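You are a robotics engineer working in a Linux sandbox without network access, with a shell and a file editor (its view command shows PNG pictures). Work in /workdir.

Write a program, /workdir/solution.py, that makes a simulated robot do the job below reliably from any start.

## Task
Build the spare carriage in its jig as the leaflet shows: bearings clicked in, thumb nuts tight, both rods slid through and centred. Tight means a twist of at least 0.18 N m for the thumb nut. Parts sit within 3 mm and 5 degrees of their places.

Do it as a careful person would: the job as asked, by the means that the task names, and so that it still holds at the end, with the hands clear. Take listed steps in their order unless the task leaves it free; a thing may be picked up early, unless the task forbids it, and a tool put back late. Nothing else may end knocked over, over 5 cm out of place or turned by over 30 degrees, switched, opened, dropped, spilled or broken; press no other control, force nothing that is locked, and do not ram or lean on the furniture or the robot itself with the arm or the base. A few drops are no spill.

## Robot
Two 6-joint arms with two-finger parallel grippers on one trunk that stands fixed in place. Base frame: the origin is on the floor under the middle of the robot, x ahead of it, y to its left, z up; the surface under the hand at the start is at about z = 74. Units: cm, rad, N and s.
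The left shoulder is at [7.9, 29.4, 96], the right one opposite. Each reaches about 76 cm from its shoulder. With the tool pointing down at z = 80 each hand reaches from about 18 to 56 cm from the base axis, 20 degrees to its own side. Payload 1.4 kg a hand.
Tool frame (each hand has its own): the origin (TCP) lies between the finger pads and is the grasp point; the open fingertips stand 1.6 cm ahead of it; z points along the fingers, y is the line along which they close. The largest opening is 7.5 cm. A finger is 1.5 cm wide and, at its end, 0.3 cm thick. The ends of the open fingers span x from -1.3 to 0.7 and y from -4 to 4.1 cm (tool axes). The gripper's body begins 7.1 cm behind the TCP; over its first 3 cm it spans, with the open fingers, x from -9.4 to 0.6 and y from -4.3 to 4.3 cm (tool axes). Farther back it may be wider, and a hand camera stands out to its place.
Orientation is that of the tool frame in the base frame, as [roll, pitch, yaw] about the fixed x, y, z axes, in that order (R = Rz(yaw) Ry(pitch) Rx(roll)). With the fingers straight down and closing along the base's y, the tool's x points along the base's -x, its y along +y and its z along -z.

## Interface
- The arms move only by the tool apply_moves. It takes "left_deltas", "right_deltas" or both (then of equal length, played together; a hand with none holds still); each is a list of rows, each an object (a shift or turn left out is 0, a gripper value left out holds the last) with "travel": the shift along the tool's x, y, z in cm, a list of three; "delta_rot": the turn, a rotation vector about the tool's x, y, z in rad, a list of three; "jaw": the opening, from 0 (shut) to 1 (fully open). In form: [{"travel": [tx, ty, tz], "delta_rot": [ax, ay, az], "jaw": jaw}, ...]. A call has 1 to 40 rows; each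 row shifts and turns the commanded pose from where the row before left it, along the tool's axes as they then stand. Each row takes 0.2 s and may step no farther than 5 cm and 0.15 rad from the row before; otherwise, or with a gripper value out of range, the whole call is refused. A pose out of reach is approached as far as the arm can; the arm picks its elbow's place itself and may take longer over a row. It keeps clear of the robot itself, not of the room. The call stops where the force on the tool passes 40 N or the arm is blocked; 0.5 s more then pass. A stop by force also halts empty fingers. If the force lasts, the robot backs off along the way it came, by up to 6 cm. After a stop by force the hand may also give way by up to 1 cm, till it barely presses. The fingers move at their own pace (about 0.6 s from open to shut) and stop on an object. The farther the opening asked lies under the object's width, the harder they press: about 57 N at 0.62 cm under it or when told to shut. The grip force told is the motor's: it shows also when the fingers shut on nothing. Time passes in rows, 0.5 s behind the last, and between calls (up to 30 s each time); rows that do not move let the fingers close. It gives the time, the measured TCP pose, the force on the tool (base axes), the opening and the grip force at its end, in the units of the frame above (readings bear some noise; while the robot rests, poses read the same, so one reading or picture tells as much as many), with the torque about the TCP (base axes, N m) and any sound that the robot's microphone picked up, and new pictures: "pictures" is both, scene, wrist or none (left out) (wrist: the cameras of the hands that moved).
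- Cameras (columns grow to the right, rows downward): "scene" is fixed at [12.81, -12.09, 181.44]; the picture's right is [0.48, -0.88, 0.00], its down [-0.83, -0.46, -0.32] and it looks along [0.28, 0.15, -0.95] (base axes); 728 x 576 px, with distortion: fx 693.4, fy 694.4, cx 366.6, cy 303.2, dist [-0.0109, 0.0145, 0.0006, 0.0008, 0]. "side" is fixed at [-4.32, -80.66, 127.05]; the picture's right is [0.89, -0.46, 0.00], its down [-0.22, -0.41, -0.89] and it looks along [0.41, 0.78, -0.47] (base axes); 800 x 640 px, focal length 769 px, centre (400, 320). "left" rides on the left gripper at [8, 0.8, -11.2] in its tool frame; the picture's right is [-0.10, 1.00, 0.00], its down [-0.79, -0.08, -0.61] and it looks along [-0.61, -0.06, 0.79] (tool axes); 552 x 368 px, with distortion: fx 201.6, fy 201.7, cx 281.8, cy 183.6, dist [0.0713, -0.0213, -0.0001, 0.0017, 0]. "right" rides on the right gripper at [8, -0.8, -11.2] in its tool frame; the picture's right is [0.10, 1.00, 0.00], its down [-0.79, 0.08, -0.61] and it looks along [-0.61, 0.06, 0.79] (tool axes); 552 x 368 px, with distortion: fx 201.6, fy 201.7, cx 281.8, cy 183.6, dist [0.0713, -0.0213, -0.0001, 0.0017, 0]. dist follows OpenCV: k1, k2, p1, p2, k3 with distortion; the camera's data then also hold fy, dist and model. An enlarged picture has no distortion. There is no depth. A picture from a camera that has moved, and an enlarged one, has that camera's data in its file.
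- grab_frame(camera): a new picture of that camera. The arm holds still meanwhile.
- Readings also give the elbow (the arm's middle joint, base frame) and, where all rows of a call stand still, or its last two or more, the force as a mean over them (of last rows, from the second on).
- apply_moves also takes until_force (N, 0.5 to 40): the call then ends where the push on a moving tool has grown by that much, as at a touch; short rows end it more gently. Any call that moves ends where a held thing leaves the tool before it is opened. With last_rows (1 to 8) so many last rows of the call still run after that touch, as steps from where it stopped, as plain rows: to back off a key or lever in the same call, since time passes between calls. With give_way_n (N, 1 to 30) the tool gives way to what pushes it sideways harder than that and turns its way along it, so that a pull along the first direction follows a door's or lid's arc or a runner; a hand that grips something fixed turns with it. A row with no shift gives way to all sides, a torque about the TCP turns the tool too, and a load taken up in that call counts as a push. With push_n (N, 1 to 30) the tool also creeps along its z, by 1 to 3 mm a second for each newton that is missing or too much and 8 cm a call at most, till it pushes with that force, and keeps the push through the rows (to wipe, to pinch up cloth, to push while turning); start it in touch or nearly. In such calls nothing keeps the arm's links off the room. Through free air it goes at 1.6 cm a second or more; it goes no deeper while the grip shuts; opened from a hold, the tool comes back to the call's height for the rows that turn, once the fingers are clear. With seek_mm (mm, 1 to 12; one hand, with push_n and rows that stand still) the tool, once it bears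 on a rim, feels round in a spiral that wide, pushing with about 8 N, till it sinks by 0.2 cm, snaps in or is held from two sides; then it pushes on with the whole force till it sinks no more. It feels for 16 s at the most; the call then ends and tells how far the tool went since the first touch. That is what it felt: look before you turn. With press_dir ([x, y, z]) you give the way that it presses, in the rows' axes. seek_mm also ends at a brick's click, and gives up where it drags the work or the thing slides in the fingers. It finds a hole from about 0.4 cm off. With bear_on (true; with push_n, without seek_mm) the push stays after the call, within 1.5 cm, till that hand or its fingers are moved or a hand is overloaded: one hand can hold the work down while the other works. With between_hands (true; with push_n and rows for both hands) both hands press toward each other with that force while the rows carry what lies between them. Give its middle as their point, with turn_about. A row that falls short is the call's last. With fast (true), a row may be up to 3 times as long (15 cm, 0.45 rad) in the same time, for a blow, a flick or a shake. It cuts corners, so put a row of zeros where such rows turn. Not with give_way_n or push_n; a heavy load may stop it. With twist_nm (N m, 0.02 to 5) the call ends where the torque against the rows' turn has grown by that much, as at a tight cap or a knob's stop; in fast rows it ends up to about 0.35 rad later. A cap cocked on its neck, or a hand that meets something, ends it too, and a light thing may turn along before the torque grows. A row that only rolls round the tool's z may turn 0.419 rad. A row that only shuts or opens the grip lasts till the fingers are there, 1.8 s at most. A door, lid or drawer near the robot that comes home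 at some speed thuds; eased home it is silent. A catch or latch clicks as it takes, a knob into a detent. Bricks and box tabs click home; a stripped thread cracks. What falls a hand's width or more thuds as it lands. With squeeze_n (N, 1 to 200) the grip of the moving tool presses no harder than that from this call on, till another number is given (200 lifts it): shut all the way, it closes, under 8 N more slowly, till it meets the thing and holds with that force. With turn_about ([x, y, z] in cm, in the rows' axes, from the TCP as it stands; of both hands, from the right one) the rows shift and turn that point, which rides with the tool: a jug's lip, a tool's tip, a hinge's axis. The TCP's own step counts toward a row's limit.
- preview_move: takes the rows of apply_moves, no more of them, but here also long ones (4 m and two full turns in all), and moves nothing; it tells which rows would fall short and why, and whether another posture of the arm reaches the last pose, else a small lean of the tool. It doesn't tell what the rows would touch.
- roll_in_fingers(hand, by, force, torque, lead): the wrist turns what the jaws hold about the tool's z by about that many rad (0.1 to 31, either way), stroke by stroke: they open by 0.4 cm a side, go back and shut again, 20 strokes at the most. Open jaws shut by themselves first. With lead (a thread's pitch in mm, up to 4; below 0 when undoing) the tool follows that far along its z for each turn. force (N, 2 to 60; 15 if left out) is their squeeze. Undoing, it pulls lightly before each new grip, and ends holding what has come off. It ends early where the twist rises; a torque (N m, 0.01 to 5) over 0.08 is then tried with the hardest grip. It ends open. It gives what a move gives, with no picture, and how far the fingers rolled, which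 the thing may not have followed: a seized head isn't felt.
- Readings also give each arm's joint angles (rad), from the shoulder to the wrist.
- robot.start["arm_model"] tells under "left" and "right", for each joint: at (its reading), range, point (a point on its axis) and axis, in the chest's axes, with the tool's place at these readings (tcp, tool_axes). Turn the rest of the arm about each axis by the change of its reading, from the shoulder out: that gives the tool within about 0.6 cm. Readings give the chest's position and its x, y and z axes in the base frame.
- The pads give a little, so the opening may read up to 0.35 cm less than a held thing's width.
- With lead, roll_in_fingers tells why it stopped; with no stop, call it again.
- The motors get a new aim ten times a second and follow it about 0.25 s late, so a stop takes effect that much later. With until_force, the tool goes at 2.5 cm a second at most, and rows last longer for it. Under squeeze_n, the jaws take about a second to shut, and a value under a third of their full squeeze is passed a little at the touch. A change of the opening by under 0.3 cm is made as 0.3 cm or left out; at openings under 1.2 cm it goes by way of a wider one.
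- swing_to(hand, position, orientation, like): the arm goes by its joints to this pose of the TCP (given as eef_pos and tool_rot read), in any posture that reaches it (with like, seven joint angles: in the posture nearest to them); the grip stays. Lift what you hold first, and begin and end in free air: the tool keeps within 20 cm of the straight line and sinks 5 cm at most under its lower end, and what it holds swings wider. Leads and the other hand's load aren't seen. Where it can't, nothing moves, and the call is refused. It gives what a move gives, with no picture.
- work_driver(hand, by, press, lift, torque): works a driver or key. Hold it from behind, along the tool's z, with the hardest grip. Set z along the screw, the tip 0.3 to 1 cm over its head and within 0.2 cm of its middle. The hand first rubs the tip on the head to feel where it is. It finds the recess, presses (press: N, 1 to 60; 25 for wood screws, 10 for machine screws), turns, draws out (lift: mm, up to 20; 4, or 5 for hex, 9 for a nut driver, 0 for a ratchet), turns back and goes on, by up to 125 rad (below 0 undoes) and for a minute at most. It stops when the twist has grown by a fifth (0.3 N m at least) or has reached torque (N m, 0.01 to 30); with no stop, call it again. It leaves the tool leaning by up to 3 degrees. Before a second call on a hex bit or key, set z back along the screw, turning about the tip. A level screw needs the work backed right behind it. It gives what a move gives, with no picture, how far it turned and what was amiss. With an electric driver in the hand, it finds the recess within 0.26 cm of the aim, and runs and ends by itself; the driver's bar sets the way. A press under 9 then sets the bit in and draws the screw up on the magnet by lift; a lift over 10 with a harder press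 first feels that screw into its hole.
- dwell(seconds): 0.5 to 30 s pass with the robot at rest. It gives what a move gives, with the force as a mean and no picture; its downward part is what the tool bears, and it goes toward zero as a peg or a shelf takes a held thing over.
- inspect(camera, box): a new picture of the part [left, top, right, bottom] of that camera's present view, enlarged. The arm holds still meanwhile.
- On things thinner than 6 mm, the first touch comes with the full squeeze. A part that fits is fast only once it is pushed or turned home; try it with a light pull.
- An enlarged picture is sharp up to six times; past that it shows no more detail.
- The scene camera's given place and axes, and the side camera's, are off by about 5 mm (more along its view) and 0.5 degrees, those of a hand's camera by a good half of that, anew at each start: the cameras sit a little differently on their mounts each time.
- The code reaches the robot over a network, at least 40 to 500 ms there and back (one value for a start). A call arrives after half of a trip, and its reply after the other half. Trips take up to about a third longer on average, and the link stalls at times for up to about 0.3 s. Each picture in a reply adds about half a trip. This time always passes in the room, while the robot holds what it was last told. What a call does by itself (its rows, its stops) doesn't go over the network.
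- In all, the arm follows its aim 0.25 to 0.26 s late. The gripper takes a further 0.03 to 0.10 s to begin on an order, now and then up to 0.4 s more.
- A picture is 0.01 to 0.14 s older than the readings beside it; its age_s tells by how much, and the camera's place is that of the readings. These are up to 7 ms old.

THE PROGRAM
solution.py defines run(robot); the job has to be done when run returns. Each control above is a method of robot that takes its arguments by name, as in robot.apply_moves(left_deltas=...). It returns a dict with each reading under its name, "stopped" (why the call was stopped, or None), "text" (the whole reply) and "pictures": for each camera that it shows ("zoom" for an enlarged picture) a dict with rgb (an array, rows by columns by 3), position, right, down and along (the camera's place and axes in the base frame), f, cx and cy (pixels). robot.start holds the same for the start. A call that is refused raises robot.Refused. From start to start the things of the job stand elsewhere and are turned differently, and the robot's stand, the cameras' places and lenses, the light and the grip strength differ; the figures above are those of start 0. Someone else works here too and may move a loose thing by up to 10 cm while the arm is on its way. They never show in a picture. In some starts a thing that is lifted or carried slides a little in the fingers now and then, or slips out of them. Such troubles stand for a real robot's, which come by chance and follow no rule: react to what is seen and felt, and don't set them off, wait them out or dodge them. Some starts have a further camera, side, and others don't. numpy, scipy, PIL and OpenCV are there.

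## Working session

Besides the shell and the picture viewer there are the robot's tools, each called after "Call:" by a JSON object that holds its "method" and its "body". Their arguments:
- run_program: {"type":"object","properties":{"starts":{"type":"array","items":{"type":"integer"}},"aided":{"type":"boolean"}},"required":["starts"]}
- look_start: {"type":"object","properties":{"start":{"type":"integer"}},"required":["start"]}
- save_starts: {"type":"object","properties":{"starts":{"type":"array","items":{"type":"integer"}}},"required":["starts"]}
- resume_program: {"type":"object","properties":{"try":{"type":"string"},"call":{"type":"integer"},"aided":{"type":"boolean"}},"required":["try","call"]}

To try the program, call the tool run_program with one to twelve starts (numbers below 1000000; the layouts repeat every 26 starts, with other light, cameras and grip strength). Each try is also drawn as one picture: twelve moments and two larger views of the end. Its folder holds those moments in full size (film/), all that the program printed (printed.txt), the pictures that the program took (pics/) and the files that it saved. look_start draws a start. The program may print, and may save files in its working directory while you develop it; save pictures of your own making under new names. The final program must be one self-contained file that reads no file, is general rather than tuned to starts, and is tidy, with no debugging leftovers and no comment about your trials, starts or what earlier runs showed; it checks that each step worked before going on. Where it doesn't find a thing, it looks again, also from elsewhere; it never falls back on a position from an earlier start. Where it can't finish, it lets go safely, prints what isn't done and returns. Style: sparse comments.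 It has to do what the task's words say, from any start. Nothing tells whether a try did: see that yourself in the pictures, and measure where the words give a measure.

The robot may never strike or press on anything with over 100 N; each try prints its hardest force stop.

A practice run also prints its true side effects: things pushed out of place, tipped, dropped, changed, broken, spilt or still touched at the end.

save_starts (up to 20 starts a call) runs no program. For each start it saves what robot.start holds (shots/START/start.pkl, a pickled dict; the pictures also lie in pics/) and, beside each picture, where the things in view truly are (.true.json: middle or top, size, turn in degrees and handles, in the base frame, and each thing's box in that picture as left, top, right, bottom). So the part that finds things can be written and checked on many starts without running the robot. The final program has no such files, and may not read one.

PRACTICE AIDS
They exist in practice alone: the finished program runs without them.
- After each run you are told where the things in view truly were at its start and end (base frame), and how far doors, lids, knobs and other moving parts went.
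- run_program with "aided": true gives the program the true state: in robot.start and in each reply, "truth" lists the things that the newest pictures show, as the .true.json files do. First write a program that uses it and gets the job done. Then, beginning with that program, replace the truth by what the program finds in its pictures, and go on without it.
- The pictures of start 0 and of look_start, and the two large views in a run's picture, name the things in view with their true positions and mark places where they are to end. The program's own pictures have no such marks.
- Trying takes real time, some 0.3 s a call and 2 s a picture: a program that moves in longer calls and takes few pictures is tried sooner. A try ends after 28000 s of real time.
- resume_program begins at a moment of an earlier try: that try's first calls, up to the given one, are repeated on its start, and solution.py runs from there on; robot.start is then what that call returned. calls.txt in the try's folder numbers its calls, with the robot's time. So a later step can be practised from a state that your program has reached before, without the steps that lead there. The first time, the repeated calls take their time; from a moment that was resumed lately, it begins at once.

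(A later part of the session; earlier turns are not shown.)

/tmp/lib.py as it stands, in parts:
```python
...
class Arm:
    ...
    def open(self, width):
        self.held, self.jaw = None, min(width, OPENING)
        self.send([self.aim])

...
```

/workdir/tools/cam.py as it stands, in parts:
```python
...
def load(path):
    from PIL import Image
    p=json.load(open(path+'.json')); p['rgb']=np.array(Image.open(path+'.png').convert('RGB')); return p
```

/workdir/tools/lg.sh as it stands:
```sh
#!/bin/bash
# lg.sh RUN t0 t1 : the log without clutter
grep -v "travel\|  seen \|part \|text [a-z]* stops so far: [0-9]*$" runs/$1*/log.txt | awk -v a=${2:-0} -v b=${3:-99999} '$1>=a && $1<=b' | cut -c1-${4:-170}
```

Call:
{"method": "run_program", "body": {"starts": [3120,3121,3122,3123,3125,3126,3129,3130,3132,3136,3138,3144]}}

```text
start 3120: the program ran to its end; ended at 599 s after 446 calls; force stops 0; side effects: none; picture: runs/021_start3120/film.png
truly, at the start (base frame, cm): belt idler middle [59.3, 20.2, 74.7], turned -139.0 degrees; belt idler middle [37.8, 21.5, 74.7], turned -111.0 degrees; belt idler middle [56.9, 30.8, 74.7], turned -175.0 degrees; belt idler middle [27.3, 9.9, 74.7], turned -167.0 degrees; spacer middle [62.5, 12.4, 75.0], turned 130.0 degrees; spacer middle [58.0, -12.4, 75.0], turned -106.0 degrees; guide rod middle [35.5, -33.2, 76.0], turned -74.0 degrees; guide rod middle [39.8, -32.0, 76.0], turned -74.0 degrees; cover plate middle [36.6, 0.0, 75.6], turned -102.0 degrees; linear bearing middle [41.6, 30.7, 74.7], turned 147.0 degrees; linear bearing middle [29.8, -4.2, 74.7], turned -97.0 degrees; linear bearing middle [35.4, -14.5, 74.7], turned 53.0 degrees; linear bearing middle [43.7, 1.2, 74.7],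 turned 151.0 degrees; thumb nut middle [30.2, 26.4, 74.6], turned 30.0 degrees; thumb nut middle [66.7, 19.2, 74.6], turned -27.0 degrees; plate rest middle [36.6, 0.0, 74.7], turned -102.0 degrees
truly, at the end (base frame, cm): belt idler middle [59.3, 20.2, 74.7], turned -139.0 degrees; belt idler middle [37.8, 21.5, 74.7], turned -111.0 degrees; belt idler middle [56.9, 30.8, 74.7], turned -175.0 degrees; belt idler middle [27.3, 9.9, 74.7], turned -167.0 degrees; spacer middle [62.5, 12.4, 75.0], turned 130.0 degrees; spacer middle [58.0, -12.4, 75.0], turned -106.0 degrees; guide rod middle [44.0, -10.2, 77.3], turned 90.0 degrees; guide rod middle [52.4, -9.9, 77.3], turned 90.0 degrees; cover plate middle [36.6, 0.0, 75.6], turned -102.0 degrees; linear bearing middle [44.0, -13.6, 77.4], turned 90.0 degrees; linear bearing middle [44.0, -6.4, 77.4], turned -90.0 degrees; linear bearing middle [52.4, -13.5, 77.4], turned 91.0 degrees; linear bearing middle [52.4, -6.3, 77.4], turned 89.0 degrees; thumb nut middle [30.2, 26.4, 74.6], turned 30.0 degrees; thumb nut middle [66.7, 19.2, 74.6], turned -27.0 degrees; rod rest middle [37.7, -32.6, 75.0], turned -74.0 degrees
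done at 599 s

start 3121: the program ran to its end; ended at 644 s after 400 calls; force stops 0; side effects: none; picture: runs/021_start3121/film.png
truly, at the start (base frame, cm): belt idler middle [62.5, -1.8, 74.7], turned -18.0 degrees; belt idler middle [42.7, 12.9, 74.7], turned -90.0 degrees; belt idler middle [48.9, 18.5, 74.7], turned 154.0 degrees; belt idler middle [38.2, 0.8, 74.7], turned -109.0 degrees; spacer middle [71.2, 21.7, 75.0], turned -76.0 degrees; spacer middle [58.6, 10.5, 75.8], turned -173.0 degrees; guide rod middle [52.4, -43.3, 76.0], turned -65.0 degrees; guide rod middle [56.3, -41.5, 76.0], turned -65.0 degrees; cover plate middle [46.7, 2.1, 75.6], turned -98.0 degrees; linear bearing middle [48.2, 14.5, 74.7], turned -102.0 degrees; linear bearing middle [46.3, -18.4, 74.7], turned 33.0 degrees; linear bearing middle [40.3, 7.3, 74.7], turned 30.0 degrees; linear bearing middle [39.0, -8.3, 74.7], turned -14.0 degrees; thumb nut middle [66.7, 17.1, 75.4], turned 22.0 degrees; thumb nut middle [72.2, 14.1, 74.6], turned -16.0 degrees; plate rest middle [46.7, 2.1, 74.7], turned -98.0 degrees
truly, at the end (base frame, cm): belt idler middle [62.5, -1.8, 74.7], turned -18.0 degrees; belt idler middle [42.7, 12.9, 74.7], turned -90.0 degrees; belt idler middle [48.9, 18.5, 74.7], turned 154.0 degrees; belt idler middle [38.2, 0.8, 74.7], turned -109.0 degrees; spacer middle [71.2, 21.7, 75.0], turned -76.0 degrees; spacer middle [58.6, 10.5, 75.8], turned -173.0 degrees; guide rod middle [54.0, -15.0, 77.3], turned 90.0 degrees; guide rod middle [62.4, -15.1, 77.3], turned 90.0 degrees; cover plate middle [46.7, 2.1, 75.6], turned -98.0 degrees; linear bearing middle [54.0, -14.3, 77.3], turned -90.0 degrees; linear bearing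 middle [62.4, -11.4, 77.4], turned 91.0 degrees; linear bearing middle [54.0, -11.5, 77.4], turned -90.0 degrees; linear bearing middle [62.4, -18.6, 77.4], turned -89.0 degrees; thumb nut middle [66.7, 17.1, 75.4], turned 22.0 degrees; thumb nut middle [72.2, 14.1, 74.6], turned -16.0 degrees; rod rest middle [54.1, -42.5, 75.0], turned -65.0 degrees
done at 644 s

start 3122: the program ran to its end; ended at 738 s after 431 calls; force stops 0; side effects: none; picture: runs/021_start3122/film.png
truly, at the start (base frame, cm): belt idler middle [48.4, -0.5, 74.7], turned 151.0 degrees; belt idler middle [42.0, 11.4, 75.5], turned -88.0 degrees; belt idler middle [36.9, -10.3, 74.7], turned -161.0 degrees; belt idler middle [39.1, -1.4, 74.7], turned -166.0 degrees; spacer middle [73.5, 3.1, 75.0], turned 63.0 degrees; spacer middle [33.3, -10.3, 75.0], turned -7.0 degrees; guide rod middle [41.8, -39.0, 76.0], turned -94.0 degrees; guide rod middle [46.1, -39.3, 76.0], turned -94.0 degrees; cover plate middle [33.3, 6.5, 75.6], turned -92.0 degrees; linear bearing middle [33.6, -6.0, 74.7], turned -89.0 degrees; linear bearing middle [33.3, 15.8, 74.7], turned 68.0 degrees; linear bearing middle [60.1, 1.8, 74.7], turned -55.0 degrees; linear bearing middle [37.5, -22.4, 74.7], turned 73.0 degrees; thumb nut middle [61.0, 15.0, 74.6], turned 5.0 degrees; thumb nut middle [46.3, 12.6, 75.4], turned 126.0 degrees; carriage base middle [48.2, -15.0, 77.8], turned -90.0 degrees
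truly, at the end (base frame, cm): belt idler middle [48.4, -0.5, 74.7], turned 151.0 degrees; belt idler middle [42.0, 11.4, 75.5], turned -88.0 degrees; belt idler middle [36.9, -10.3, 74.7], turned -161.0 degrees; belt idler middle [39.1, -1.4, 74.7], turned -166.0 degrees; spacer middle [73.5, 3.1, 75.0], turned 63.0 degrees; spacer middle [33.3, -10.3, 75.0], turned -7.0 degrees; guide rod middle [44.0, -15.0, 77.3], turned 90.0 degrees; guide rod middle [52.5, -15.1, 77.3], turned 90.0 degrees; cover plate middle [33.3, 6.5, 75.6], turned -92.0 degrees; linear bearing middle [44.0, -11.4, 77.4], turned -90.0 degrees; linear bearing middle [44.1, -18.6, 77.4], turned -90.0 degrees; linear bearing middle [52.4, -11.3, 77.4], turned -89.0 degrees; linear bearing middle [52.5, -18.5, 77.4], turned 90.0 degrees; thumb nut middle [61.0, 15.0, 74.6], turned 5.0 degrees; thumb nut middle [46.3, 12.6, 75.4], turned 126.0 degrees; rod rest middle [44.0, -39.2, 75.0], turned -94.0 degrees
done at 738 s

start 3123: the program ran to its end; ended at 593 s after 343 calls; force stops 0; side effects: none; picture: runs/021_start3123/film.png
truly, at the start (base frame, cm): belt idler middle [36.1, 29.4, 74.7], turned 98.0 degrees; belt idler middle [44.3, 8.9, 74.7], turned 162.0 degrees; belt idler middle [36.4, 16.7, 74.7], turned -147.0 degrees; belt idler middle [36.4, -15.1, 74.7], turned 174.0 degrees; spacer middle [48.3, 35.6, 75.0], turned -178.0 degrees; spacer middle [61.8, 7.5, 75.0], turned 131.0 degrees; guide rod middle [45.8, -25.1, 76.0], turned -124.0 degrees; guide rod middle [49.4, -27.6, 76.0], turned -124.0 degrees; cover plate middle [36.5, 4.1, 75.6], turned -105.0 degrees; linear bearing middle [68.0, 19.7, 74.7], turned -95.0 degrees; linear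 bearing middle [66.3, 0.0, 74.7], turned 131.0 degrees; linear bearing middle [62.2, 38.0, 74.7], turned 16.0 degrees; linear bearing middle [55.7, 6.9, 74.7], turned 1.0 degrees; thumb nut middle [41.9, 26.0, 74.6], turned 134.0 degrees; thumb nut middle [55.1, 22.4, 75.4], turned -31.0 degrees; plate rest middle [36.5, 4.1, 74.7], turned -105.0 degrees
truly, at the end (base frame, cm): belt idler middle [36.1, 29.4, 74.7], turned 98.0 degrees; belt idler middle [44.3, 8.9, 74.7], turned 162.0 degrees; belt idler middle [36.4, 16.7, 74.7], turned -147.0 degrees; belt idler middle [36.4, -15.1, 74.7], turned 174.0 degrees; spacer middle [53.1, -9.9, 77.3], turned 140.0 degrees; spacer middle [53.3, -0.2, 77.3], turned 112.0 degrees; guide rod middle [45.8, -25.1, 76.0], turned -124.0 degrees; guide rod middle [49.4, -27.6, 76.0], turned -124.0 degrees; cover plate middle [53.2, -5.0, 78.5], turned -91.0 degrees; linear bearing middle [68.0, 19.7, 74.7], turned -95.0 degrees; linear bearing middle [66.3, 0.0, 74.7], turned 131.0 degrees; linear bearing middle [62.2, 38.0, 74.7], turned 16.0 degrees; linear bearing middle [55.7, 6.9, 74.7], turned 1.0 degrees; thumb nut middle [53.3, -0.2, 79.4], turned -68.0 degrees; thumb nut middle [55.1, 22.4, 75.4], turned -31.0 degrees; rod rest middle [47.6, -26.3, 75.0], turned -124.0 degrees
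done at 593 s

start 3125: the program ran to its end; ended at 925 s after 444 calls; force stops 4, the hardest at 40 N; side effects: none; picture: runs/021_start3125/film.png
truly, at the start (base frame, cm): belt idler middle [50.9, 5.8, 75.5], turned 129.0 degrees; belt idler middle [36.7, -17.5, 74.7], turned 39.0 degrees; belt idler middle [61.2, 2.1, 74.7], turned 95.0 degrees; belt idler middle [43.1, 18.6, 74.7], turned 83.0 degrees; spacer middle [65.7, 3.3, 75.0], turned 79.0 degrees; spacer middle [36.3, 19.9, 75.0], turned 61.0 degrees; guide rod middle [46.7, -31.7, 76.0], turned -69.0 degrees; guide rod middle [50.8, -30.1, 76.0], turned -69.0 degrees; cover plate middle [40.2, 6.3, 75.6], turned -95.0 degrees; linear bearing middle [45.8, 2.0, 74.7], turned 100.0 degrees; linear bearing middle [32.2, 16.7, 74.7], turned 44.0 degrees; linear bearing middle [63.0, -7.3, 74.7], turned 170.0 degrees; linear bearing middle [36.4, -4.6, 74.7], turned -132.0 degrees; thumb nut middle [62.8, -2.0, 74.6], turned 165.0 degrees; thumb nut middle [61.3, 20.4, 75.2], turned -22.0 degrees; carriage base middle [53.2, -10.0, 77.8], turned -90.0 degrees
truly, at the end (base frame, cm): belt idler middle [51.0, 5.9, 75.5], turned 130.0 degrees; belt idler middle [36.7, -17.5, 74.7], turned 39.0 degrees; belt idler middle [61.2, 2.1, 74.7], turned 95.0 degrees; belt idler middle [43.1, 18.6, 74.7], turned 83.0 degrees; spacer middle [53.3, -5.2, 77.3], turned 60.0 degrees; spacer middle [53.1, -14.8, 77.3], turned 38.0 degrees; guide rod middle [46.7, -31.7, 76.0], turned -69.0 degrees; guide rod middle [50.8, -30.1, 76.0], turned -69.0 degrees; cover plate middle [53.2, -10.0, 78.5], turned -91.0 degrees; linear bearing middle [45.8, 2.0, 74.7], turned 100.0 degrees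; linear bearing middle [32.2, 16.7, 74.7], turned 44.0 degrees; linear bearing middle [63.0, -7.3, 74.7], turned 170.0 degrees; linear bearing middle [36.4, -4.6, 74.7], turned -132.0 degrees; thumb nut middle [62.8, -2.0, 74.6], turned 165.0 degrees; thumb nut middle [53.3, -5.2, 79.4], turned 12.0 degrees; rod rest middle [48.8, -30.9, 75.0], turned -69.0 degrees
done at 925 s

start 3126: the program ran to its end; ended at 925 s after 680 calls; force stops 0; side effects: none; picture: runs/021_start3126/film.png
truly, at the start (base frame, cm): belt idler middle [71.6, 18.3, 74.7], turned 16.0 degrees; belt idler middle [33.6, 31.1, 74.7], turned 72.0 degrees; belt idler middle [42.6, 18.9, 74.7], turned -176.0 degrees; belt idler middle [48.9, 11.7, 74.7], turned 86.0 degrees; spacer middle [64.9, 29.6, 75.0], turned -108.0 degrees; spacer middle [35.0, 9.4, 75.0], turned 66.0 degrees; guide rod middle [49.1, -22.1, 76.0], turned -94.0 degrees; guide rod middle [53.5, -22.4, 76.0], turned -94.0 degrees; cover plate middle [36.5, 19.9, 75.6], turned -87.0 degrees; linear bearing middle [42.6, 26.1, 74.7], turned 111.0 degrees; linear bearing middle [36.8, 4.7, 74.7], turned -72.0 degrees; linear bearing middle [65.6, 16.4, 74.7], turned -175.0 degrees; linear bearing middle [34.9, -4.1, 74.7], turned -139.0 degrees; thumb nut middle [62.8, 10.5, 74.6], turned -112.0 degrees; thumb nut middle [39.5, 38.2, 74.6], turned -107.0 degrees; plate rest middle [36.5, 19.9, 74.7], turned -87.0 degrees
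truly, at the end (base frame, cm): belt idler middle [71.6, 18.3, 74.7], turned 16.0 degrees; belt idler middle [33.6, 31.1, 74.7], turned 72.0 degrees; belt idler middle [42.6, 18.9, 74.7], turned -176.0 degrees; belt idler middle [48.9, 11.7, 74.7], turned 86.0 degrees; spacer middle [64.9, 29.6, 75.0], turned -108.0 degrees; spacer middle [35.0, 9.4, 75.0], turned 66.0 degrees; guide rod middle [49.0, 0.0, 77.3], turned -90.0 degrees; guide rod middle [57.4, -0.6, 77.3], turned -90.0 degrees; cover plate middle [36.5, 19.9, 75.6], turned -87.0 degrees; linear bearing middle [48.9, -3.5, 77.4], turned 91.0 degrees; linear bearing middle [57.4, 3.6, 77.4], turned -90.0 degrees; linear bearing middle [57.4, -3.6, 77.4], turned 90.0 degrees; linear bearing middle [49.0, 3.7, 77.4], turned -91.0 degrees; thumb nut middle [62.8, 10.5, 74.6], turned -112.0 degrees; thumb nut middle [39.5, 38.2, 74.6], turned -107.0 degrees; plate rest middle [36.5, 19.9, 74.7], turned -87.0 degrees
done at 925 s

start 3129: the program ran to its end; ended at 568 s after 394 calls; force stops 0; side effects: none; picture: runs/021_start3129/film.png
truly, at the start (base frame, cm): belt idler middle [43.6, 27.3, 74.7], turned 22.0 degrees; belt idler middle [42.0, -5.0, 74.7], turned -129.0 degrees; belt idler middle [37.8, -0.9, 74.7], turned -147.0 degrees; belt idler middle [46.4, -4.0, 74.7], turned -38.0 degrees; spacer middle [37.1, 12.4, 75.0], turned 160.0 degrees; spacer middle [40.1, 3.7, 75.0], turned 68.0 degrees; guide rod middle [42.8, -18.6, 76.0], turned -85.0 degrees; guide rod middle [47.2, -18.2, 76.0], turned -85.0 degrees; cover plate middle [44.0, 15.5, 75.6], turned -77.0 degrees; linear bearing middle [75.8, 38.2, 74.7], turned 137.0 degrees; linear bearing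 middle [56.5, 11.0, 75.2], turned -95.0 degrees; linear bearing middle [54.7, 27.0, 75.5], turned 123.0 degrees; linear bearing middle [52.1, 42.3, 74.7], turned 167.0 degrees; thumb nut middle [70.9, 28.7, 74.6], turned -25.0 degrees; thumb nut middle [68.5, 10.8, 74.6], turned -110.0 degrees; rod rest middle [45.0, -18.4, 75.0], turned -85.0 degrees
truly, at the end (base frame, cm): belt idler middle [43.6, 27.3, 74.7], turned 22.0 degrees; belt idler middle [42.0, -5.0, 74.7], turned -129.0 degrees; belt idler middle [37.8, -0.9, 74.7], turned -147.0 degrees; belt idler middle [46.4, -4.0, 74.7], turned -38.0 degrees; spacer middle [37.1, 12.4, 75.0], turned 160.0 degrees; spacer middle [40.1, 3.7, 75.0], turned 68.0 degrees; guide rod middle [42.8, -18.6, 76.0], turned -85.0 degrees; guide rod middle [62.4, 0.0, 77.3], turned -91.0 degrees; cover plate middle [44.0, 15.5, 75.6], turned -77.0 degrees; linear bearing middle [74.3, 37.5, 74.7], turned 135.0 degrees; linear bearing middle [62.5, 3.5, 77.4], turned -91.0 degrees; linear bearing middle [62.4, -3.7, 77.4], turned 90.0 degrees; linear bearing middle [54.1, 3.6, 77.4], turned 89.0 degrees; thumb nut middle [70.9, 28.7, 74.6], turned -25.0 degrees; thumb nut middle [68.5, 10.8, 74.6], turned -110.0 degrees; parts board middle [57.4, 21.9, 74.7], turned -94.0 degrees
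Refused: row 20 steps farther than a row can; nothing moved at 566 s

start 3130: the program ran to its end; ended at 792 s after 638 calls; force stops 1, the hardest at 40 N; side effects: none; picture: runs/021_start3130/film.png
truly, at the start (base frame, cm): belt idler middle [48.8, 21.0, 74.7], turned 176.0 degrees; belt idler middle [50.0, 37.1, 74.7], turned 92.0 degrees; belt idler middle [79.0, 31.5, 74.7], turned -163.0 degrees; belt idler middle [45.0, -5.6, 74.7], turned 63.0 degrees; spacer middle [42.0, 6.5, 75.0], turned -45.0 degrees; spacer middle [70.0, 13.9, 75.0], turned 104.0 degrees; guide rod middle [46.7, -22.7, 76.0], turned -83.0 degrees; guide rod middle [51.0, -22.2, 76.0], turned -83.0 degrees; cover plate middle [41.9, 22.9, 75.6], turned -96.0 degrees; linear bearing middle [49.4, 28.5, 74.7], turned 52.0 degrees; linear bearing middle [72.2, 27.2, 74.7], turned -49.0 degrees; linear bearing middle [56.2, 23.2, 75.8], turned -26.0 degrees; linear bearing middle [40.8, -3.8, 74.7], turned 150.0 degrees; thumb nut middle [46.0, 36.0, 74.6], turned 84.0 degrees; thumb nut middle [44.8, 11.0, 74.6], turned -129.0 degrees; rod rest middle [48.8, -22.5, 75.0], turned -83.0 degrees
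truly, at the end (base frame, cm): belt idler middle [48.8, 21.0, 74.7], turned 176.0 degrees; belt idler middle [50.0, 37.1, 74.7], turned 92.0 degrees; belt idler middle [79.0, 31.5, 74.7], turned -163.0 degrees; belt idler middle [45.0, -5.6, 74.7], turned 63.0 degrees; spacer middle [42.0, 6.5, 75.0], turned -45.0 degrees; spacer middle [70.0, 13.9, 75.0], turned 104.0 degrees; guide rod middle [46.7, -22.7, 76.0], turned -83.0 degrees; guide rod middle [65.2, -2.3, 76.2], turned -97.0 degrees; cover plate middle [41.9, 22.9, 75.6], turned -96.0 degrees; linear bearing middle [49.4, 28.5, 74.7], turned 52.0 degrees; linear bearing middle [72.2, 27.2, 74.7], turned -49.0 degrees; linear bearing middle [62.4, 8.6, 77.4], turned -90.0 degrees; linear bearing middle [62.3, 1.4, 77.4], turned 90.0 degrees; thumb nut middle [46.0, 36.0, 74.6], turned 84.0 degrees; thumb nut middle [44.8, 11.0, 74.6], turned -129.0 degrees; carriage base middle [58.2, 5.0, 77.8], turned -90.0 degrees
<run_path>.Stuck: a rod could not be centred at 792 s

start 3132: the program ran to its end; ended at 1392 s after 792 calls; force stops 0; side effects: none; picture: runs/021_start3132/film.png
truly, at the start (base frame, cm): belt idler middle [31.5, 13.0, 74.7], turned 9.0 degrees; belt idler middle [53.8, 13.8, 75.5], turned 40.0 degrees; belt idler middle [66.4, -6.0, 74.7], turned -95.0 degrees; belt idler middle [72.0, 11.5, 74.7], turned 83.0 degrees; spacer middle [64.5, 20.0, 75.0], turned 120.0 degrees; spacer middle [48.8, 10.2, 75.8], turned -23.0 degrees; guide rod middle [46.2, -30.5, 76.0], turned -98.0 degrees; guide rod middle [50.5, -31.1, 76.0], turned -98.0 degrees; cover plate middle [38.0, 10.9, 75.6], turned -92.0 degrees; linear bearing middle [47.9, 5.5, 74.7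], turned 88.0 degrees; linear bearing middle [67.4, 36.8, 74.7], turned 30.0 degrees; linear bearing middle [42.1, -6.2, 74.7], turned -126.0 degrees; linear bearing middle [38.5, 0.7, 74.7], turned 89.0 degrees; thumb nut middle [43.4, 24.1, 74.6], turned 39.0 degrees; thumb nut middle [35.7, -7.6, 74.6], turned 160.0 degrees; rod rest middle [48.3, -30.8, 75.0], turned -98.0 degrees
truly, at the end (base frame, cm): belt idler middle [31.5, 13.0, 74.7], turned 9.0 degrees; belt idler middle [53.8, 13.8, 75.5], turned 40.0 degrees; belt idler middle [66.4, -6.0, 74.7], turned -95.0 degrees; belt idler middle [72.0, 11.5, 74.7], turned 83.0 degrees; spacer middle [56.2, 2.1, 77.8], turned 47.0 degrees; spacer middle [49.1, -4.4, 77.7], turned -102.0 degrees; guide rod middle [46.2, -30.5, 76.0], turned -98.0 degrees; guide rod middle [50.5, -31.1, 76.0], turned -98.0 degrees; cover plate middle [52.7, -1.3, 79.0], turned -138.0 degrees; linear bearing middle [47.9, 5.5, 74.7], turned 88.0 degrees; linear bearing middle [67.4, 36.8, 74.7], turned 30.0 degrees; linear bearing middle [42.1, -6.2, 74.7], turned -126.0 degrees; linear bearing middle [38.5, 0.7, 74.7], turned 89.0 degrees; thumb nut middle [56.3, 1.9, 80.4], turned 66.0 degrees; thumb nut middle [53.4, -2.9, 79.7], turned 41.0 degrees; parts board middle [55.2, 20.0, 74.7], turned -90.0 degrees
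<run_path>.Stuck: no nut could be found at 1391 s

start 3136: the program ran to its end; ended at 1096 s after 824 calls; force stops 5, the hardest at 40 N; side effects: none; picture: runs/021_start3136/film.png
truly, at the start (base frame, cm): belt idler middle [27.5, 15.5, 74.7], turned 10.0 degrees; belt idler middle [35.9, 0.7, 74.7], turned 37.0 degrees; belt idler middle [61.7, 1.5, 74.7], turned 77.0 degrees; belt idler middle [64.2, 29.6, 74.7], turned 91.0 degrees; spacer middle [68.2, 37.1, 75.0], turned -165.0 degrees; spacer middle [32.0, 5.9, 75.0], turned 83.0 degrees; guide rod middle [32.2, -13.9, 76.0], turned -103.0 degrees; guide rod middle [36.5, -14.9, 76.0], turned -103.0 degrees; cover plate middle [33.7, 18.4, 75.6], turned -97.0 degrees; linear bearing middle [50.2, 11.6, 74.7], turned 180.0 degrees; linear bearing middle [53.5, 38.8, 74.8], turned 142.0 degrees; linear bearing middle [60.6, 19.0, 74.7], turned -164.0 degrees; linear bearing middle [48.9, -16.5, 74.7], turned 40.0 degrees; thumb nut middle [49.4, 25.5, 75.4], turned 95.0 degrees; thumb nut middle [44.5, 14.3, 75.2], turned 9.0 degrees; rod rest middle [34.3, -14.4, 75.0], turned -103.0 degrees
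truly, at the end (base frame, cm): belt idler middle [27.5, 15.5, 74.7], turned 10.0 degrees; belt idler middle [35.9, 0.7, 74.7], turned 37.0 degrees; belt idler middle [61.7, 1.5, 74.7], turned 77.0 degrees; belt idler middle [64.2, 29.6, 74.7], turned 91.0 degrees; spacer middle [68.2, 37.1, 75.0], turned -165.0 degrees; spacer middle [32.0, 5.9, 75.0], turned 83.0 degrees; guide rod middle [44.0, 0.0, 77.3], turned -90.0 degrees; guide rod middle [52.4, 0.1, 77.3], turned -90.0 degrees; cover plate middle [33.7, 18.4, 75.6], turned -97.0 degrees; linear bearing middle [52.4, 3.5, 77.4], turned -91.0 degrees; linear bearing middle [44.0, -3.6, 77.4], turned 90.0 degrees; linear bearing middle [44.0, 3.6, 77.4], turned 90.0 degrees; linear bearing middle [52.4, -3.7, 77.3], turned 90.0 degrees; thumb nut middle [49.4, 25.5, 75.4], turned 95.0 degrees; thumb nut middle [44.8, 14.1, 75.0], turned 16.0 degrees; plate rest middle [33.7, 18.4, 74.7], turned -97.0 degrees
done at 1096 s

start 3138: the program ran to its end; ended at 542 s after 283 calls; force stops 0; side effects: none; picture: runs/021_start3138/film.png
truly, at the start (base frame, cm): belt idler middle [64.5, 21.7, 74.8], turned 89.0 degrees; belt idler middle [67.6, 25.1, 74.7], turned 173.0 degrees; belt idler middle [57.8, 4.1, 74.7], turned 24.0 degrees; belt idler middle [37.3, -9.2, 74.7], turned -40.0 degrees; spacer middle [52.6, 1.3, 75.0], turned 95.0 degrees; spacer middle [32.3, -11.0, 75.0], turned -108.0 degrees; guide rod middle [46.9, -33.9, 76.0], turned -92.0 degrees; guide rod middle [51.3, -34.1, 76.0], turned -92.0 degrees; cover plate middle [42.1, 9.0, 75.6], turned -89.0 degrees; linear bearing middle [58.9, 18.9, 75.5], turned -126.0 degrees; linear bearing middle [33.2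, 17.3, 74.7], turned 147.0 degrees; linear bearing middle [44.9, 22.2, 74.7], turned 107.0 degrees; linear bearing middle [48.6, 1.6, 74.7], turned -100.0 degrees; thumb nut middle [38.7, -1.5, 74.6], turned -54.0 degrees; thumb nut middle [33.9, 21.9, 74.6], turned -127.0 degrees; carriage base middle [53.2, -10.0, 77.8], turned -90.0 degrees
truly, at the end (base frame, cm): belt idler middle [64.5, 21.7, 74.8], turned 89.0 degrees; belt idler middle [67.6, 25.1, 74.7], turned 173.0 degrees; belt idler middle [57.8, 4.1, 74.7], turned 24.0 degrees; belt idler middle [37.3, -9.2, 74.7], turned -40.0 degrees; spacer middle [53.2, -5.3, 77.3], turned 95.0 degrees; spacer middle [53.1, -14.8, 77.3], turned -132.0 degrees; guide rod middle [46.9, -33.9, 76.0], turned -92.0 degrees; guide rod middle [51.3, -34.1, 76.0], turned -92.0 degrees; cover plate middle [53.1, -10.0, 78.5], turned -91.0 degrees; linear bearing middle [58.9, 18.9, 75.5], turned -126.0 degrees; linear bearing middle [33.2, 17.3, 74.7], turned 147.0 degrees; linear bearing middle [44.9, 22.2, 74.7], turned 107.0 degrees; linear bearing middle [48.6, 1.6, 74.7], turned -100.0 degrees; thumb nut middle [53.2, -5.2, 79.4], turned -40.0 degrees; thumb nut middle [33.9, 21.9, 74.6], turned -127.0 degrees; rod rest middle [49.1, -34.0, 75.0], turned -92.0 degrees
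done at 542 s

start 3144: the program ran to its end; ended at 491 s after 329 calls; force stops 0; side effects: none; picture: runs/021_start3144/film.png
truly, at the start (base frame, cm): belt idler middle [52.5, 30.8, 74.7], turned 161.0 degrees; belt idler middle [57.4, 29.5, 74.7], turned 94.0 degrees; belt idler middle [63.2, 15.7, 74.7], turned 25.0 degrees; belt idler middle [33.6, -5.4, 74.7], turned -165.0 degrees; spacer middle [31.8, 28.9, 75.0], turned -141.0 degrees; spacer middle [38.5, -15.6, 75.0], turned -59.0 degrees; guide rod middle [38.1, -37.9, 76.0], turned -104.0 degrees; guide rod middle [42.4, -38.9, 76.0], turned -104.0 degrees; cover plate middle [34.2, 8.7, 75.6], turned -87.0 degrees; linear bearing middle [65.9, 22.5, 74.7], turned -93.0 degrees; linear bearing middle [38.4, 29.8, 74.7], turned 115.0 degrees; linear bearing middle [27.4, 0.6, 74.7], turned -67.0 degrees; linear bearing middle [53.7, 14.2, 75.5], turned 162.0 degrees; thumb nut middle [34.6, 19.6, 74.6], turned 73.0 degrees; thumb nut middle [39.7, 21.0, 74.6], turned 58.0 degrees; carriage base middle [48.2, -10.0, 77.8], turned -90.0 degrees
truly, at the end (base frame, cm): belt idler middle [52.5, 30.8, 74.7], turned 161.0 degrees; belt idler middle [57.4, 29.5, 74.7], turned 94.0 degrees; belt idler middle [63.2, 15.7, 74.7], turned 25.0 degrees; belt idler middle [33.6, -5.4, 74.7], turned -165.0 degrees; spacer middle [31.8, 28.9, 75.0], turned -141.0 degrees; spacer middle [38.5, -15.6, 75.0], turned -59.0 degrees; guide rod middle [44.0, -10.1, 77.3], turned -90.0 degrees; guide rod middle [52.4, -10.2, 77.3], turned -90.0 degrees; cover plate middle [34.2, 8.7, 75.6], turned -87.0 degrees; linear bearing middle [44.1, -6.3, 77.4], turned -90.0 degrees; linear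 bearing middle [44.0, -13.5, 77.4], turned 91.0 degrees; linear bearing middle [52.4, -13.6, 77.4], turned -90.0 degrees; linear bearing middle [52.5, -6.4, 77.4], turned -90.0 degrees; thumb nut middle [34.6, 19.6, 74.6], turned 73.0 degrees; thumb nut middle [39.7, 21.0, 74.6], turned 58.0 degrees; rod rest middle [40.3, -38.4, 75.0], turned -104.0 degrees
done at 490 s
```

```bash
cd /workdir; for r in 3120 3121 3122 3126 3144; do echo "== $r"; tools/lg.sh 021_start$r 0 9999 130 | grep "entering\|gate\|fed\|offset\|  end\|wide\|heard: pop\|SETB\|NOT\|shift" | awk '{$2="";print}' | tr '\n' ';' | sed 's/  */ /g; s/\[0\.[0-9]*, [^]]*\]//g; s/\[-0\.[0-9]*, [^]]*\]//g'; echo; done
```

```text
== 3120
242 entering (0, 0) [-0.27 1.3 -0.12];254 entering (0, 0) [-0.13 1.2 0.03];265 entering (0.15, 0) [-0.24 1.25 0.05];274 entering (-0.15, 0) [-0.1 1.23 0.09];283 entering (0.3, 0) [-0.01 1.28 0.08];294 entering (-0.3, 0) [-0.17 1.23 0.08];305 entering (0, 0.13) [-0.13 1.39 0.23];316 entering (0, -0.13) [-0.08 1.2 -0.09];328 entering (0.45, 0) [-0.19 0.25 -0.62];333 gate 0 -6.36 [-0.09 0. -0.07] ;338 shift right [ 0. 0.57 -0.82] [0.04 6.36 0. ];352 fed -0.34 [ 0.09 0. -0.12] ;353 fed 0.20 [ 0.02 0. -0.11] ;354 fed 0.14 [ 0.05 -0. -0.03] ;355 fed 0.14 [ 0.07 -0. -0.08] ;356 fed 0.05 [ 0.02 -0. -0.1 ] ;367 end -1 2.00 -0.20 18.58;367 end 1 2.00 -0.32 29.61;367 end -1 8.00 3.80 11.00;367 end 1 8.00 3.56 3.21;367 wide test [np.float64(3.8000000000000114), np.float64(3.5600000000000094)];367 offset -0.23;367 shift right [ 0. 0.57 -0.82] [0. 0.23 0. ];384 fed -0.18 [ 0. -0. -0.] ;385 fed 0.16 [-0.02 -0. -0. ] ;386 fed 0.13 [-0.02 -0. 0.01] ;387 fed 0.03 [-0.04 -0. 0.01] ;398 end -1 2.00 0.04 26.14;398 end 1 2.00 -0.04 27.77;398 offset 0.03;552 entering (0, 0) [-0.01 0.01 0.05];558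 gate 0 -6.93 [ 0.01 0. -0.09] ;564 gate 0.02 -6.31 [ 0.03 -0. 0.06] ;569 shift right [ 0. 0.57 -0.82] [0.04 6.19 0. ];583 fed -0.19 [-0.02 0. -0.12] ;584 fed 0.01 [-0.01 0. -0.11] ;594 end -1 2.00 -0.08 35.30;594 end 1 2.00 -0.20 21.24;594 offset -0.13;
== 3121
253 entering (0, 0) [-0.25 1.16 0.29];264 entering (0, 0) [-0.19 1.1 0.33];277 entering (0.15, 0) [-0.16 1.03 0.24];290 entering (-0.15, 0) [-0. 0.63 0.25];304 entering (0.3, 0) [0.12 0.08 0.06];310 gate 0 -6.97 [ 0.14 -0. 0.03] ;317 gate 0.02 -6.47 [-0.06 -0. 0.27] ;322 shift right [ 0.35 0.56 -0.75] [0.22 6.36 0. ];340 fed -0.14 [ 0.13 -0. -0.07] ;341 fed -0.00 [ 0.04 -0. -0.15] ;353 end -1 2.00 -0.04 21.40;353 end 1 2.00 -0.12 28.90;353 end -1 8.00 4.00 2.20;353 end 1 8.00 3.80 2.15;353 wide test [np.float64(4.000000000000011), np.float64(3.8000000000000114)];353 offset -0.09;570 entering (0, 0) [-0.06 1.29 0.31];584 entering (0, 0) [-0.05 0.17 -0.19];588 text right heard: pop;590 gate 0 -7.11 [-0.04 0.01 -0.37] ;598 gate 0.02 -6.76 [ 0.12 -0. -0.25] ;602 shift right [ 0.13 0.57 -0.81] [0.23 6.74 0. ];616 fed -0.82 [-0.04 0.01 0.05] ;618 fed 0.13 [-0.01 0. 0.43] ;620 fed 0.01 [-0.06 0.01 0.21] ;630 end -1 2.00 0.12 3.37;630 end 1 2.00 0.04 16.56;634 end -1 2.00 0.20 5.58;634 end 1 2.00 0.00 35.76;638 end -1 2.00 0.16 1.22;638 end 1 2.00 0.04 17.67;638 offset 0.05;
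== 3122
282 entering (0, 0) [0.05 0.03 0.02];289 gate 0 -6.94 [ 0.07 -0. -0.15] ;296 gate 0.02 -6.95 [ 0.03 -0. -0. ] ;304 gate 0.04 -6.46 [ 0.01 -0. 0.08] ;310 shift right [ 0.01 0.57 -0.82] [0.11 6.38 0. ];330 fed -0.10 [-0.1 0. -0.02] ;332 fed -0.01 [-0.12 0. -0.03] ;344 end -1 2.00 -0.04 23.20;344 end 1 2.00 -0.16 9.86;344 end -1 8.00 4.00 10.82;344 end 1 8.00 3.72 2.71;344 wide test [np.float64(4.000000000000011), np.float64(3.7200000000000095)];344 offset -0.11;439 NOT DONE bearing;648 entering (0, 0) [ 0.09 0.5 -0.02];654 gate 0 -7.18 [ 0.17 -0. -0.01] ;662 gate 0.02 -6.40 [ 0.19 -0. 0.27] ;667 shift right [ 0.01 0.57 -0.82] [0.11 6.4 0. ];685 fed -0.13 [ 0.04 -0. -0.02] ;687 fed 0.10 [ 0.04 -0. -0.02] ;688 fed 0.09 [ 0.04 -0. -0.02] ;689 fed 0.08 [ 0.01 -0. -0.07] ;690 fed 0.06 [ 0.03 -0. -0.08] ;701 end -1 2.00 -0.24 27.89;701 end 1 2.00 -0.44 21.47;701 offset -0.28;701 shift right [ 0.01 0.57 -0.82] [0. 0.28 0. ];721 fed -0.02 [ 0.07 -0. 0.04] ;732 end -1 2.00 0.08 35.03;732 end 1 2.00 -0.12 24.70;732 offset -0.04;
== 3126
264 entering (0, 0) [-0.57 1.21 -0.13];276 entering (0, 0) [-0.09 1.24 0.17];289 entering (0.15, 0) [-0.26 1.14 -0.24];301 entering (-0.15, 0) [-0.07 2.16 0.37];314 entering (0.3, 0) [-0.01 1.03 0.27];317 SETBACK stopped in row 5 (right hand): the arm was blocked; the commanded pose is now the measured one;343 entering (0, 0) [-0.03 1.14 -0.04];356 entering (0, 0) [-0.51 2.15 0.86];368 entering (0.15, 0) [0.73 1.23 0.26];379 entering (-0.15, 0) [-0.38 1.25 0.37];392 entering (0.3, 0) [ 0.01 0.93 -0.22];404 entering (-0.3, 0) [-0.71 1.26 0.36];415 entering (0, 0.13) [-0.28 0.73 -0.21];428 entering (0, -0.13) [-0.3 0.63 -0.27];437 entering (0.45, 0) [-0.23 0.19 -0.38];443 gate 0 -7.01 [-0.07 0.01 -0.26] ;450 gate 0.02 -6.89 [0. 0. 0.09] ;457 gate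 0.04 -6.46 [ 0.08 -0. 0.11] ;462 shift right [ 0.13 0.57 -0.81] [0.2 6.34 0. ];477 fed -0.01 [-0.01 0. -0.39] ;488 end -1 2.00 0.12 6.72;488 end 1 2.00 -0.04 3.16;488 end -1 8.00 4.04 1.97;488 end 1 8.00 2.00 0.52;488 wide test [np.float64(4.04000000000001), np.float64(2.000000000000009)];488 end -1 8.00 -0.04 2.59;488 end 1 8.00 -0.72 0.28;492 end -1 2.00 0.52 2.83;492 end 1 2.00 -2.00 6.46;492 end -1 8.00 0.72 1.72;492 end 1 8.00 -4.16 0.21;496 end -1 2.00 1.96 3.41;496 end 1 2.00 0.68 26.95;496 offset 1.35;496 shift left [ 0.21 -0.58 -0.79] [-0.04 -1.35 0. ];522 fed -0.27 [ 0.06 -0. -0.02] ;524 fed 0.04 [ 0.02 -0. -0.09] ;535 end -1 2.00 1.32 0.93;535 end 1 2.00 -1.24 2.57;535 end -1 8.00 1.44 0.98;535 end 1 8.00 -3.76 1.12;538 end -1 2.00 -0.24 1.30;538 end 1 2.00 -1.28 0.73;538 end -1 8.00 -0.36 0.52;538 end 1 8.00 -2.24 0.19;541 end -1 2.00 1.96 3.33;541 end 1 2.00 -0.64 11.89;541 offset -2.17;541 shift right [ 0.13 0.57 -0.81] [0.07 2.17 0. ];566 fed -0.13 [-0.15 0. -0.15] ;568 fed -0.14 [-0.11 0. -0.07] ;569 fed -0.12 [-0.1 0. -0.09] ;570 fed -0.09 [-0.09 0. -0.06] ;571 fed -0.06 [-0.06 -0. -0.02] ;582 end -1 2.00 0.76 6.91;582 end 1 2.00 1.64 1.65;582 end -1 8.00 0.64 2.07;582 end 1 8.00 0.96 2.35;586 end -1 2.00 -0.12 0.44;586 end 1 2.00 2.00 1.87;586 end -1 8.00 -0.12 3.18;586 end 1 8.00 -0.12 0.29;589 end -1 2.00 0.04 16.87;589 end 1 2.00 1.36 3.93;589 offset 0.67;589 shift right [ 0.13 0.57 -0.81] [-0.02 -0.67 0. ];602 fed 0.10 [ 0.05 -0. 0.02] ;604 fed -0.05 [ 0.08 -0. 0.05] ;615 end -1 2.00 0.32 7.59;615 end 1 2.00 0.04 4.81;615 end -1 8.00 -0.12 0.36;615 end 1 8.00 1.00 0.10;618 end -1 2.00 -0.04 10.23;618 end 1 2.00 -1.84 0.44;621 end -1 2.00 -0.08 20.17;621 end 1 2.00 2.00 2.56;621 offset -0.08;721 NOT DONE bearing;827 entering (0, 0) [ 0.01 0.63 -0.04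];840 entering (0, 0) [-0. 0. -0.07];845 gate 0 -6.83 [ 0.08 -0. -0.05] ;847 fed -6.82 [ 0.08 -0. -0.07] ;848 fed -6.75 [ 0.08 -0. -0.07] ;853 shift right [ 0.02 0.57 -0.82] [0.22 6.78 0. ];870 fed -1.81 [ 0.14 0. -0.13] ;873 fed -0.51 [ 0.13 0. -0.14] ;875 fed -0.49 [ 0.13 0. -0.12] ;877 fed -0.41 [ 0.16 0. -0.13] ;879 fed -0.41 [ 0.15 0. -0.14] ;881 fed -0.40 [ 0.14 0. -0.13] ;891 end -1 2.00 -0.80 26.68;891 end 1 2.00 -0.92 26.06;891 offset -1.29;891 shift right [ 0.02 0.57 -0.82] [0.04 1.29 0. ];907 fed -0.14 [ 0.09 -0. -0.09] ;908 fed 0.03 [ 0.11 -0. -0.07] ;918 end -1 2.00 -0.08 23.46;918 end 1 2.00 -0.16 13.34;918 offset -0.08;
== 3144
224 entering (0, 0) [0.11 0.05 0.08];230 gate 0 -6.89 [ 0.08 -0. -0.16] ;237 gate 0.02 -6.67 [-0.04 0. 0.19] ;242 shift right [ 0.01 0.57 -0.82] [0.15 6.61 0. ];255 fed -0.17 [ 0.03 0. -0.16] ;256 fed 0.16 [-0.18 0. -0.13] ;257 fed 0.11 [-0.16 0. -0.09] ;258 fed -0.04 [-0.16 0. -0.08] ;269 end -1 2.00 -0.04 22.02;269 end 1 2.00 0.24 1.94;269 end -1 8.00 4.00 2.23;269 end 1 8.00 3.76 1.72;269 wide test [np.float64(4.000000000000011), np.float64(3.7600000000000104)];272 end -1 2.00 0.00 17.79;272 end 1 2.00 -0.20 21.90;272 offset -0.14;439 entering (0, 0) [-0.02 0.03 0.01];445 gate 0 -6.93 [ 0.1 -0. -0.1] ;452 gate 0.02 -6.50 [ 0.07 -0. 0.11] ;456 shift right [ 0.01 0.57 -0.82] [0.15 6.47 0. ];470 fed -0.19 [ 0.14 -0. -0.08] ;471 fed -0.15 [ 0.06 0. -0.02] ;472 fed -0.14 [ 0.07 0. -0.02] ;473 fed -0.12 [ 0.05 0. -0.02] ;474 fed -0.08 [ 0.05 0. -0.03] ;476 fed 0.01 [ 0.04 0. -0.05] ;485 end -1 2.00 -0.04 24.47;485 end 1 2.00 -0.16 17.62;485 offset -0.09;
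```

```bash
cd /workdir; tools/lg.sh 021_start3120 195 335 130 | grep -v "sight\|refit" | awk '{$2="";print}' | head -48; cat tools/show2.py; python - <<'P'
import pickle
D=pickle.load(open('runs/021_start3120/log.pkl','rb'))
print([(i,round(p['t']),round(p['f'])) for i,p in enumerate(D['pics']) if 215<p['t']<345])
P
```

```text
196  press 6 [ 0.07 -0.01 -0.03] [-1.8, -1.0, 10.0]
198  press 14 [0.19 0.03 0.14] [-1.5, 0.7, 17.5]
199  press 16 [0.2 0.04 0.18] [-0.5, 1.2, 20.6]
201  text right heard: snap
201  press 18 snap [0.19 0.03 0.2 ] [-0.4, 0.7, 21.8]
204  CHECKPOINT rod call 140
204  plan rod [ 39.38 -32.93 76. ] [-0.26 0.97 0. ] right margin 1.00 merit 2.75 z [ 0.15 -0.55 -0.82] y [0.97 0.26 0.
209  plan rod [ 39.42 -32.9 76. ] [-0.27 0.96 0. ] right margin 1.00 merit 2.75 z [ 0.15 -0.55 -0.82] y [0.96 0.27 0.
215  at grip [-0.11 -0.03 -0.06]
216  shut 0.67 of 0.80
218  rear 0.04 48.42
218  held rod 0.86 111 1 [-0.16 -0.02 -0.04 0.16 -1.7 0.21] w 0.67
218  CHECKPOINT held call 151
229  rear -0.04 60.44
229  held rod 0.87 110 1 [-0.07 -0.01 -0.12 0.07 -0.73 -0.01] w 0.67
233  rear 0.00 51.09
233  held rod 0.79 207 1 [-0.02 -0.01 0.01 0.19 -0.19 0.07] w 0.67
233  register 0.91 169 [0.13 0.02 0.05] [ 0.27 -0.23 0.04]
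236  rear 0.04 42.99
236  held rod 0.73 207 1 [ 0.03 0.01 0.01 0.04 0.26 -0.15] w 0.67
236  register 0.82 228 [0.02 0.12 0.1 ] [ 0.16 -0.2 0.1 ]
236  line up [0.04 0. 0.12] [ 0.71 -0. -0.06]
240  lined [-0.07 0.06 -0.02]
242  entering (0, 0) [-0.27 1.3 -0.12]
247  rear 0.00 51.22
247  held rod 0.76 215 1 [-0.01 0. -0. 0.04 -0.03 -0.03] w 0.67
247  register 0.82 271 [-0.04 -0.09 -0.09] [-0.24 0.28 0.22]
247  line up [-0.23 -0.07 -0.17] [-0.6 0. -0.19]
251  lined [-0. 0.04 0.04]
254  entering (0, 0) [-0.13 1.2 0.03]
258  rear 0.00 49.57
258  held rod 0.74 211 1 [-0. -0. -0.01 0.06 -0.02 -0.04] w 0.67
258  register 0.86 259 [-0.01 -0.02 0.03] [0.03 0.23 0.01]
258  line up [-0.1 -0. -0.04] [-0.08 0. -0.09]
262  lined [-0.04 0.05 0.04]
265  entering (0.15, 0) [-0.24 1.25 0.05]
267  rear 0.00 50.01
267  held rod 0.74 212 1 [-0.01 0. 0.03 0.11 -0.04 -0.04] w 0.67
267  register 0.87 226 [ 0.06 -0.01 -0.05] [ 0.03 -0.09 0.01]
267  line up [-0.04 0.06 -0.03] [ 0.18 -0. -0.17]
272  lined [-0.03 -0.05 -0.08]
274  entering (-0.15, 0) [-0.1 1.23 0.09]
276  rear 0.00 48.13
276  held rod 0.79 222 1 [ 0. -0. -0. 0.03 -0. -0.05] w 0.67
276  register 0.86 212 [0.02 0.03 0. ] [ 0.17 -0.09 0.05]
276  line up [ 0.02 -0.05 -0. ] [-0.01 0. -0.32]
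281  lined [ 0.24 -0.07 0.33]
283  entering (0.3, 0) [-0.01 1.28 0.08]
import sys,pickle,glob,numpy as np,cv2
from PIL import Image
sys.path.insert(0,'/workdir/tools'); from mont import mont; from show import draw
ims=[];C={}
for a in sys.argv[1:]:
    r,a=a.split(':')
    if r not in C: C[r]=pickle.load(open(glob.glob('/workdir/runs/*'+r+'*/log.pkl')[-1] if '_' in r else sorted(glob.glob('/workdir/runs/*start'+r+'/log.pkl'))[-1],'rb'))['pics']
    i=int(a.rstrip('n')); im=draw(C[r][i],1,not a.endswith('n')); cv2.putText(im,r+':'+str(i),(5,25),0,0.7,(255,255,0),2); ims.append(Image.fromarray(im))
mont(ims,'/tmp/o.png',2 if len(ims)<=4 else 3,None if len(ims)<=4 else (500,337))
[(48, 218, 427), (49, 229, 845), (50, 229, 417), (51, 233, 1214), (52, 233, 1110), (53, 233, 411), (54, 236, 1214), (55, 236, 1109), (56, 236, 400), (57, 247, 1214), (58, 247, 1110), (59, 247, 414), (60, 258, 1214), (61, 258, 1109), (62, 258, 413), (63, 267, 1214), (64, 267, 1121), (65, 267, 414), (66, 276, 1214), (67, 276, 1109), (68, 276, 414), (69, 287, 1214), (70, 287, 1109), (71, 287, 414), (72, 298, 1213), (73, 298, 1121), (74, 298, 415), (75, 310, 1214), (76, 310, 1120), (77, 310, 413), (78, 321, 1214), (79, 321, 1132), (80, 321, 413), (81, 340, 707), (82, 345, 673)]
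```

```bash
cd /workdir; python tools/show2.py 021_start3120:75n 021_start3120:75 021_start3120:77 021_start3120:50
```

```text
(no output)
```

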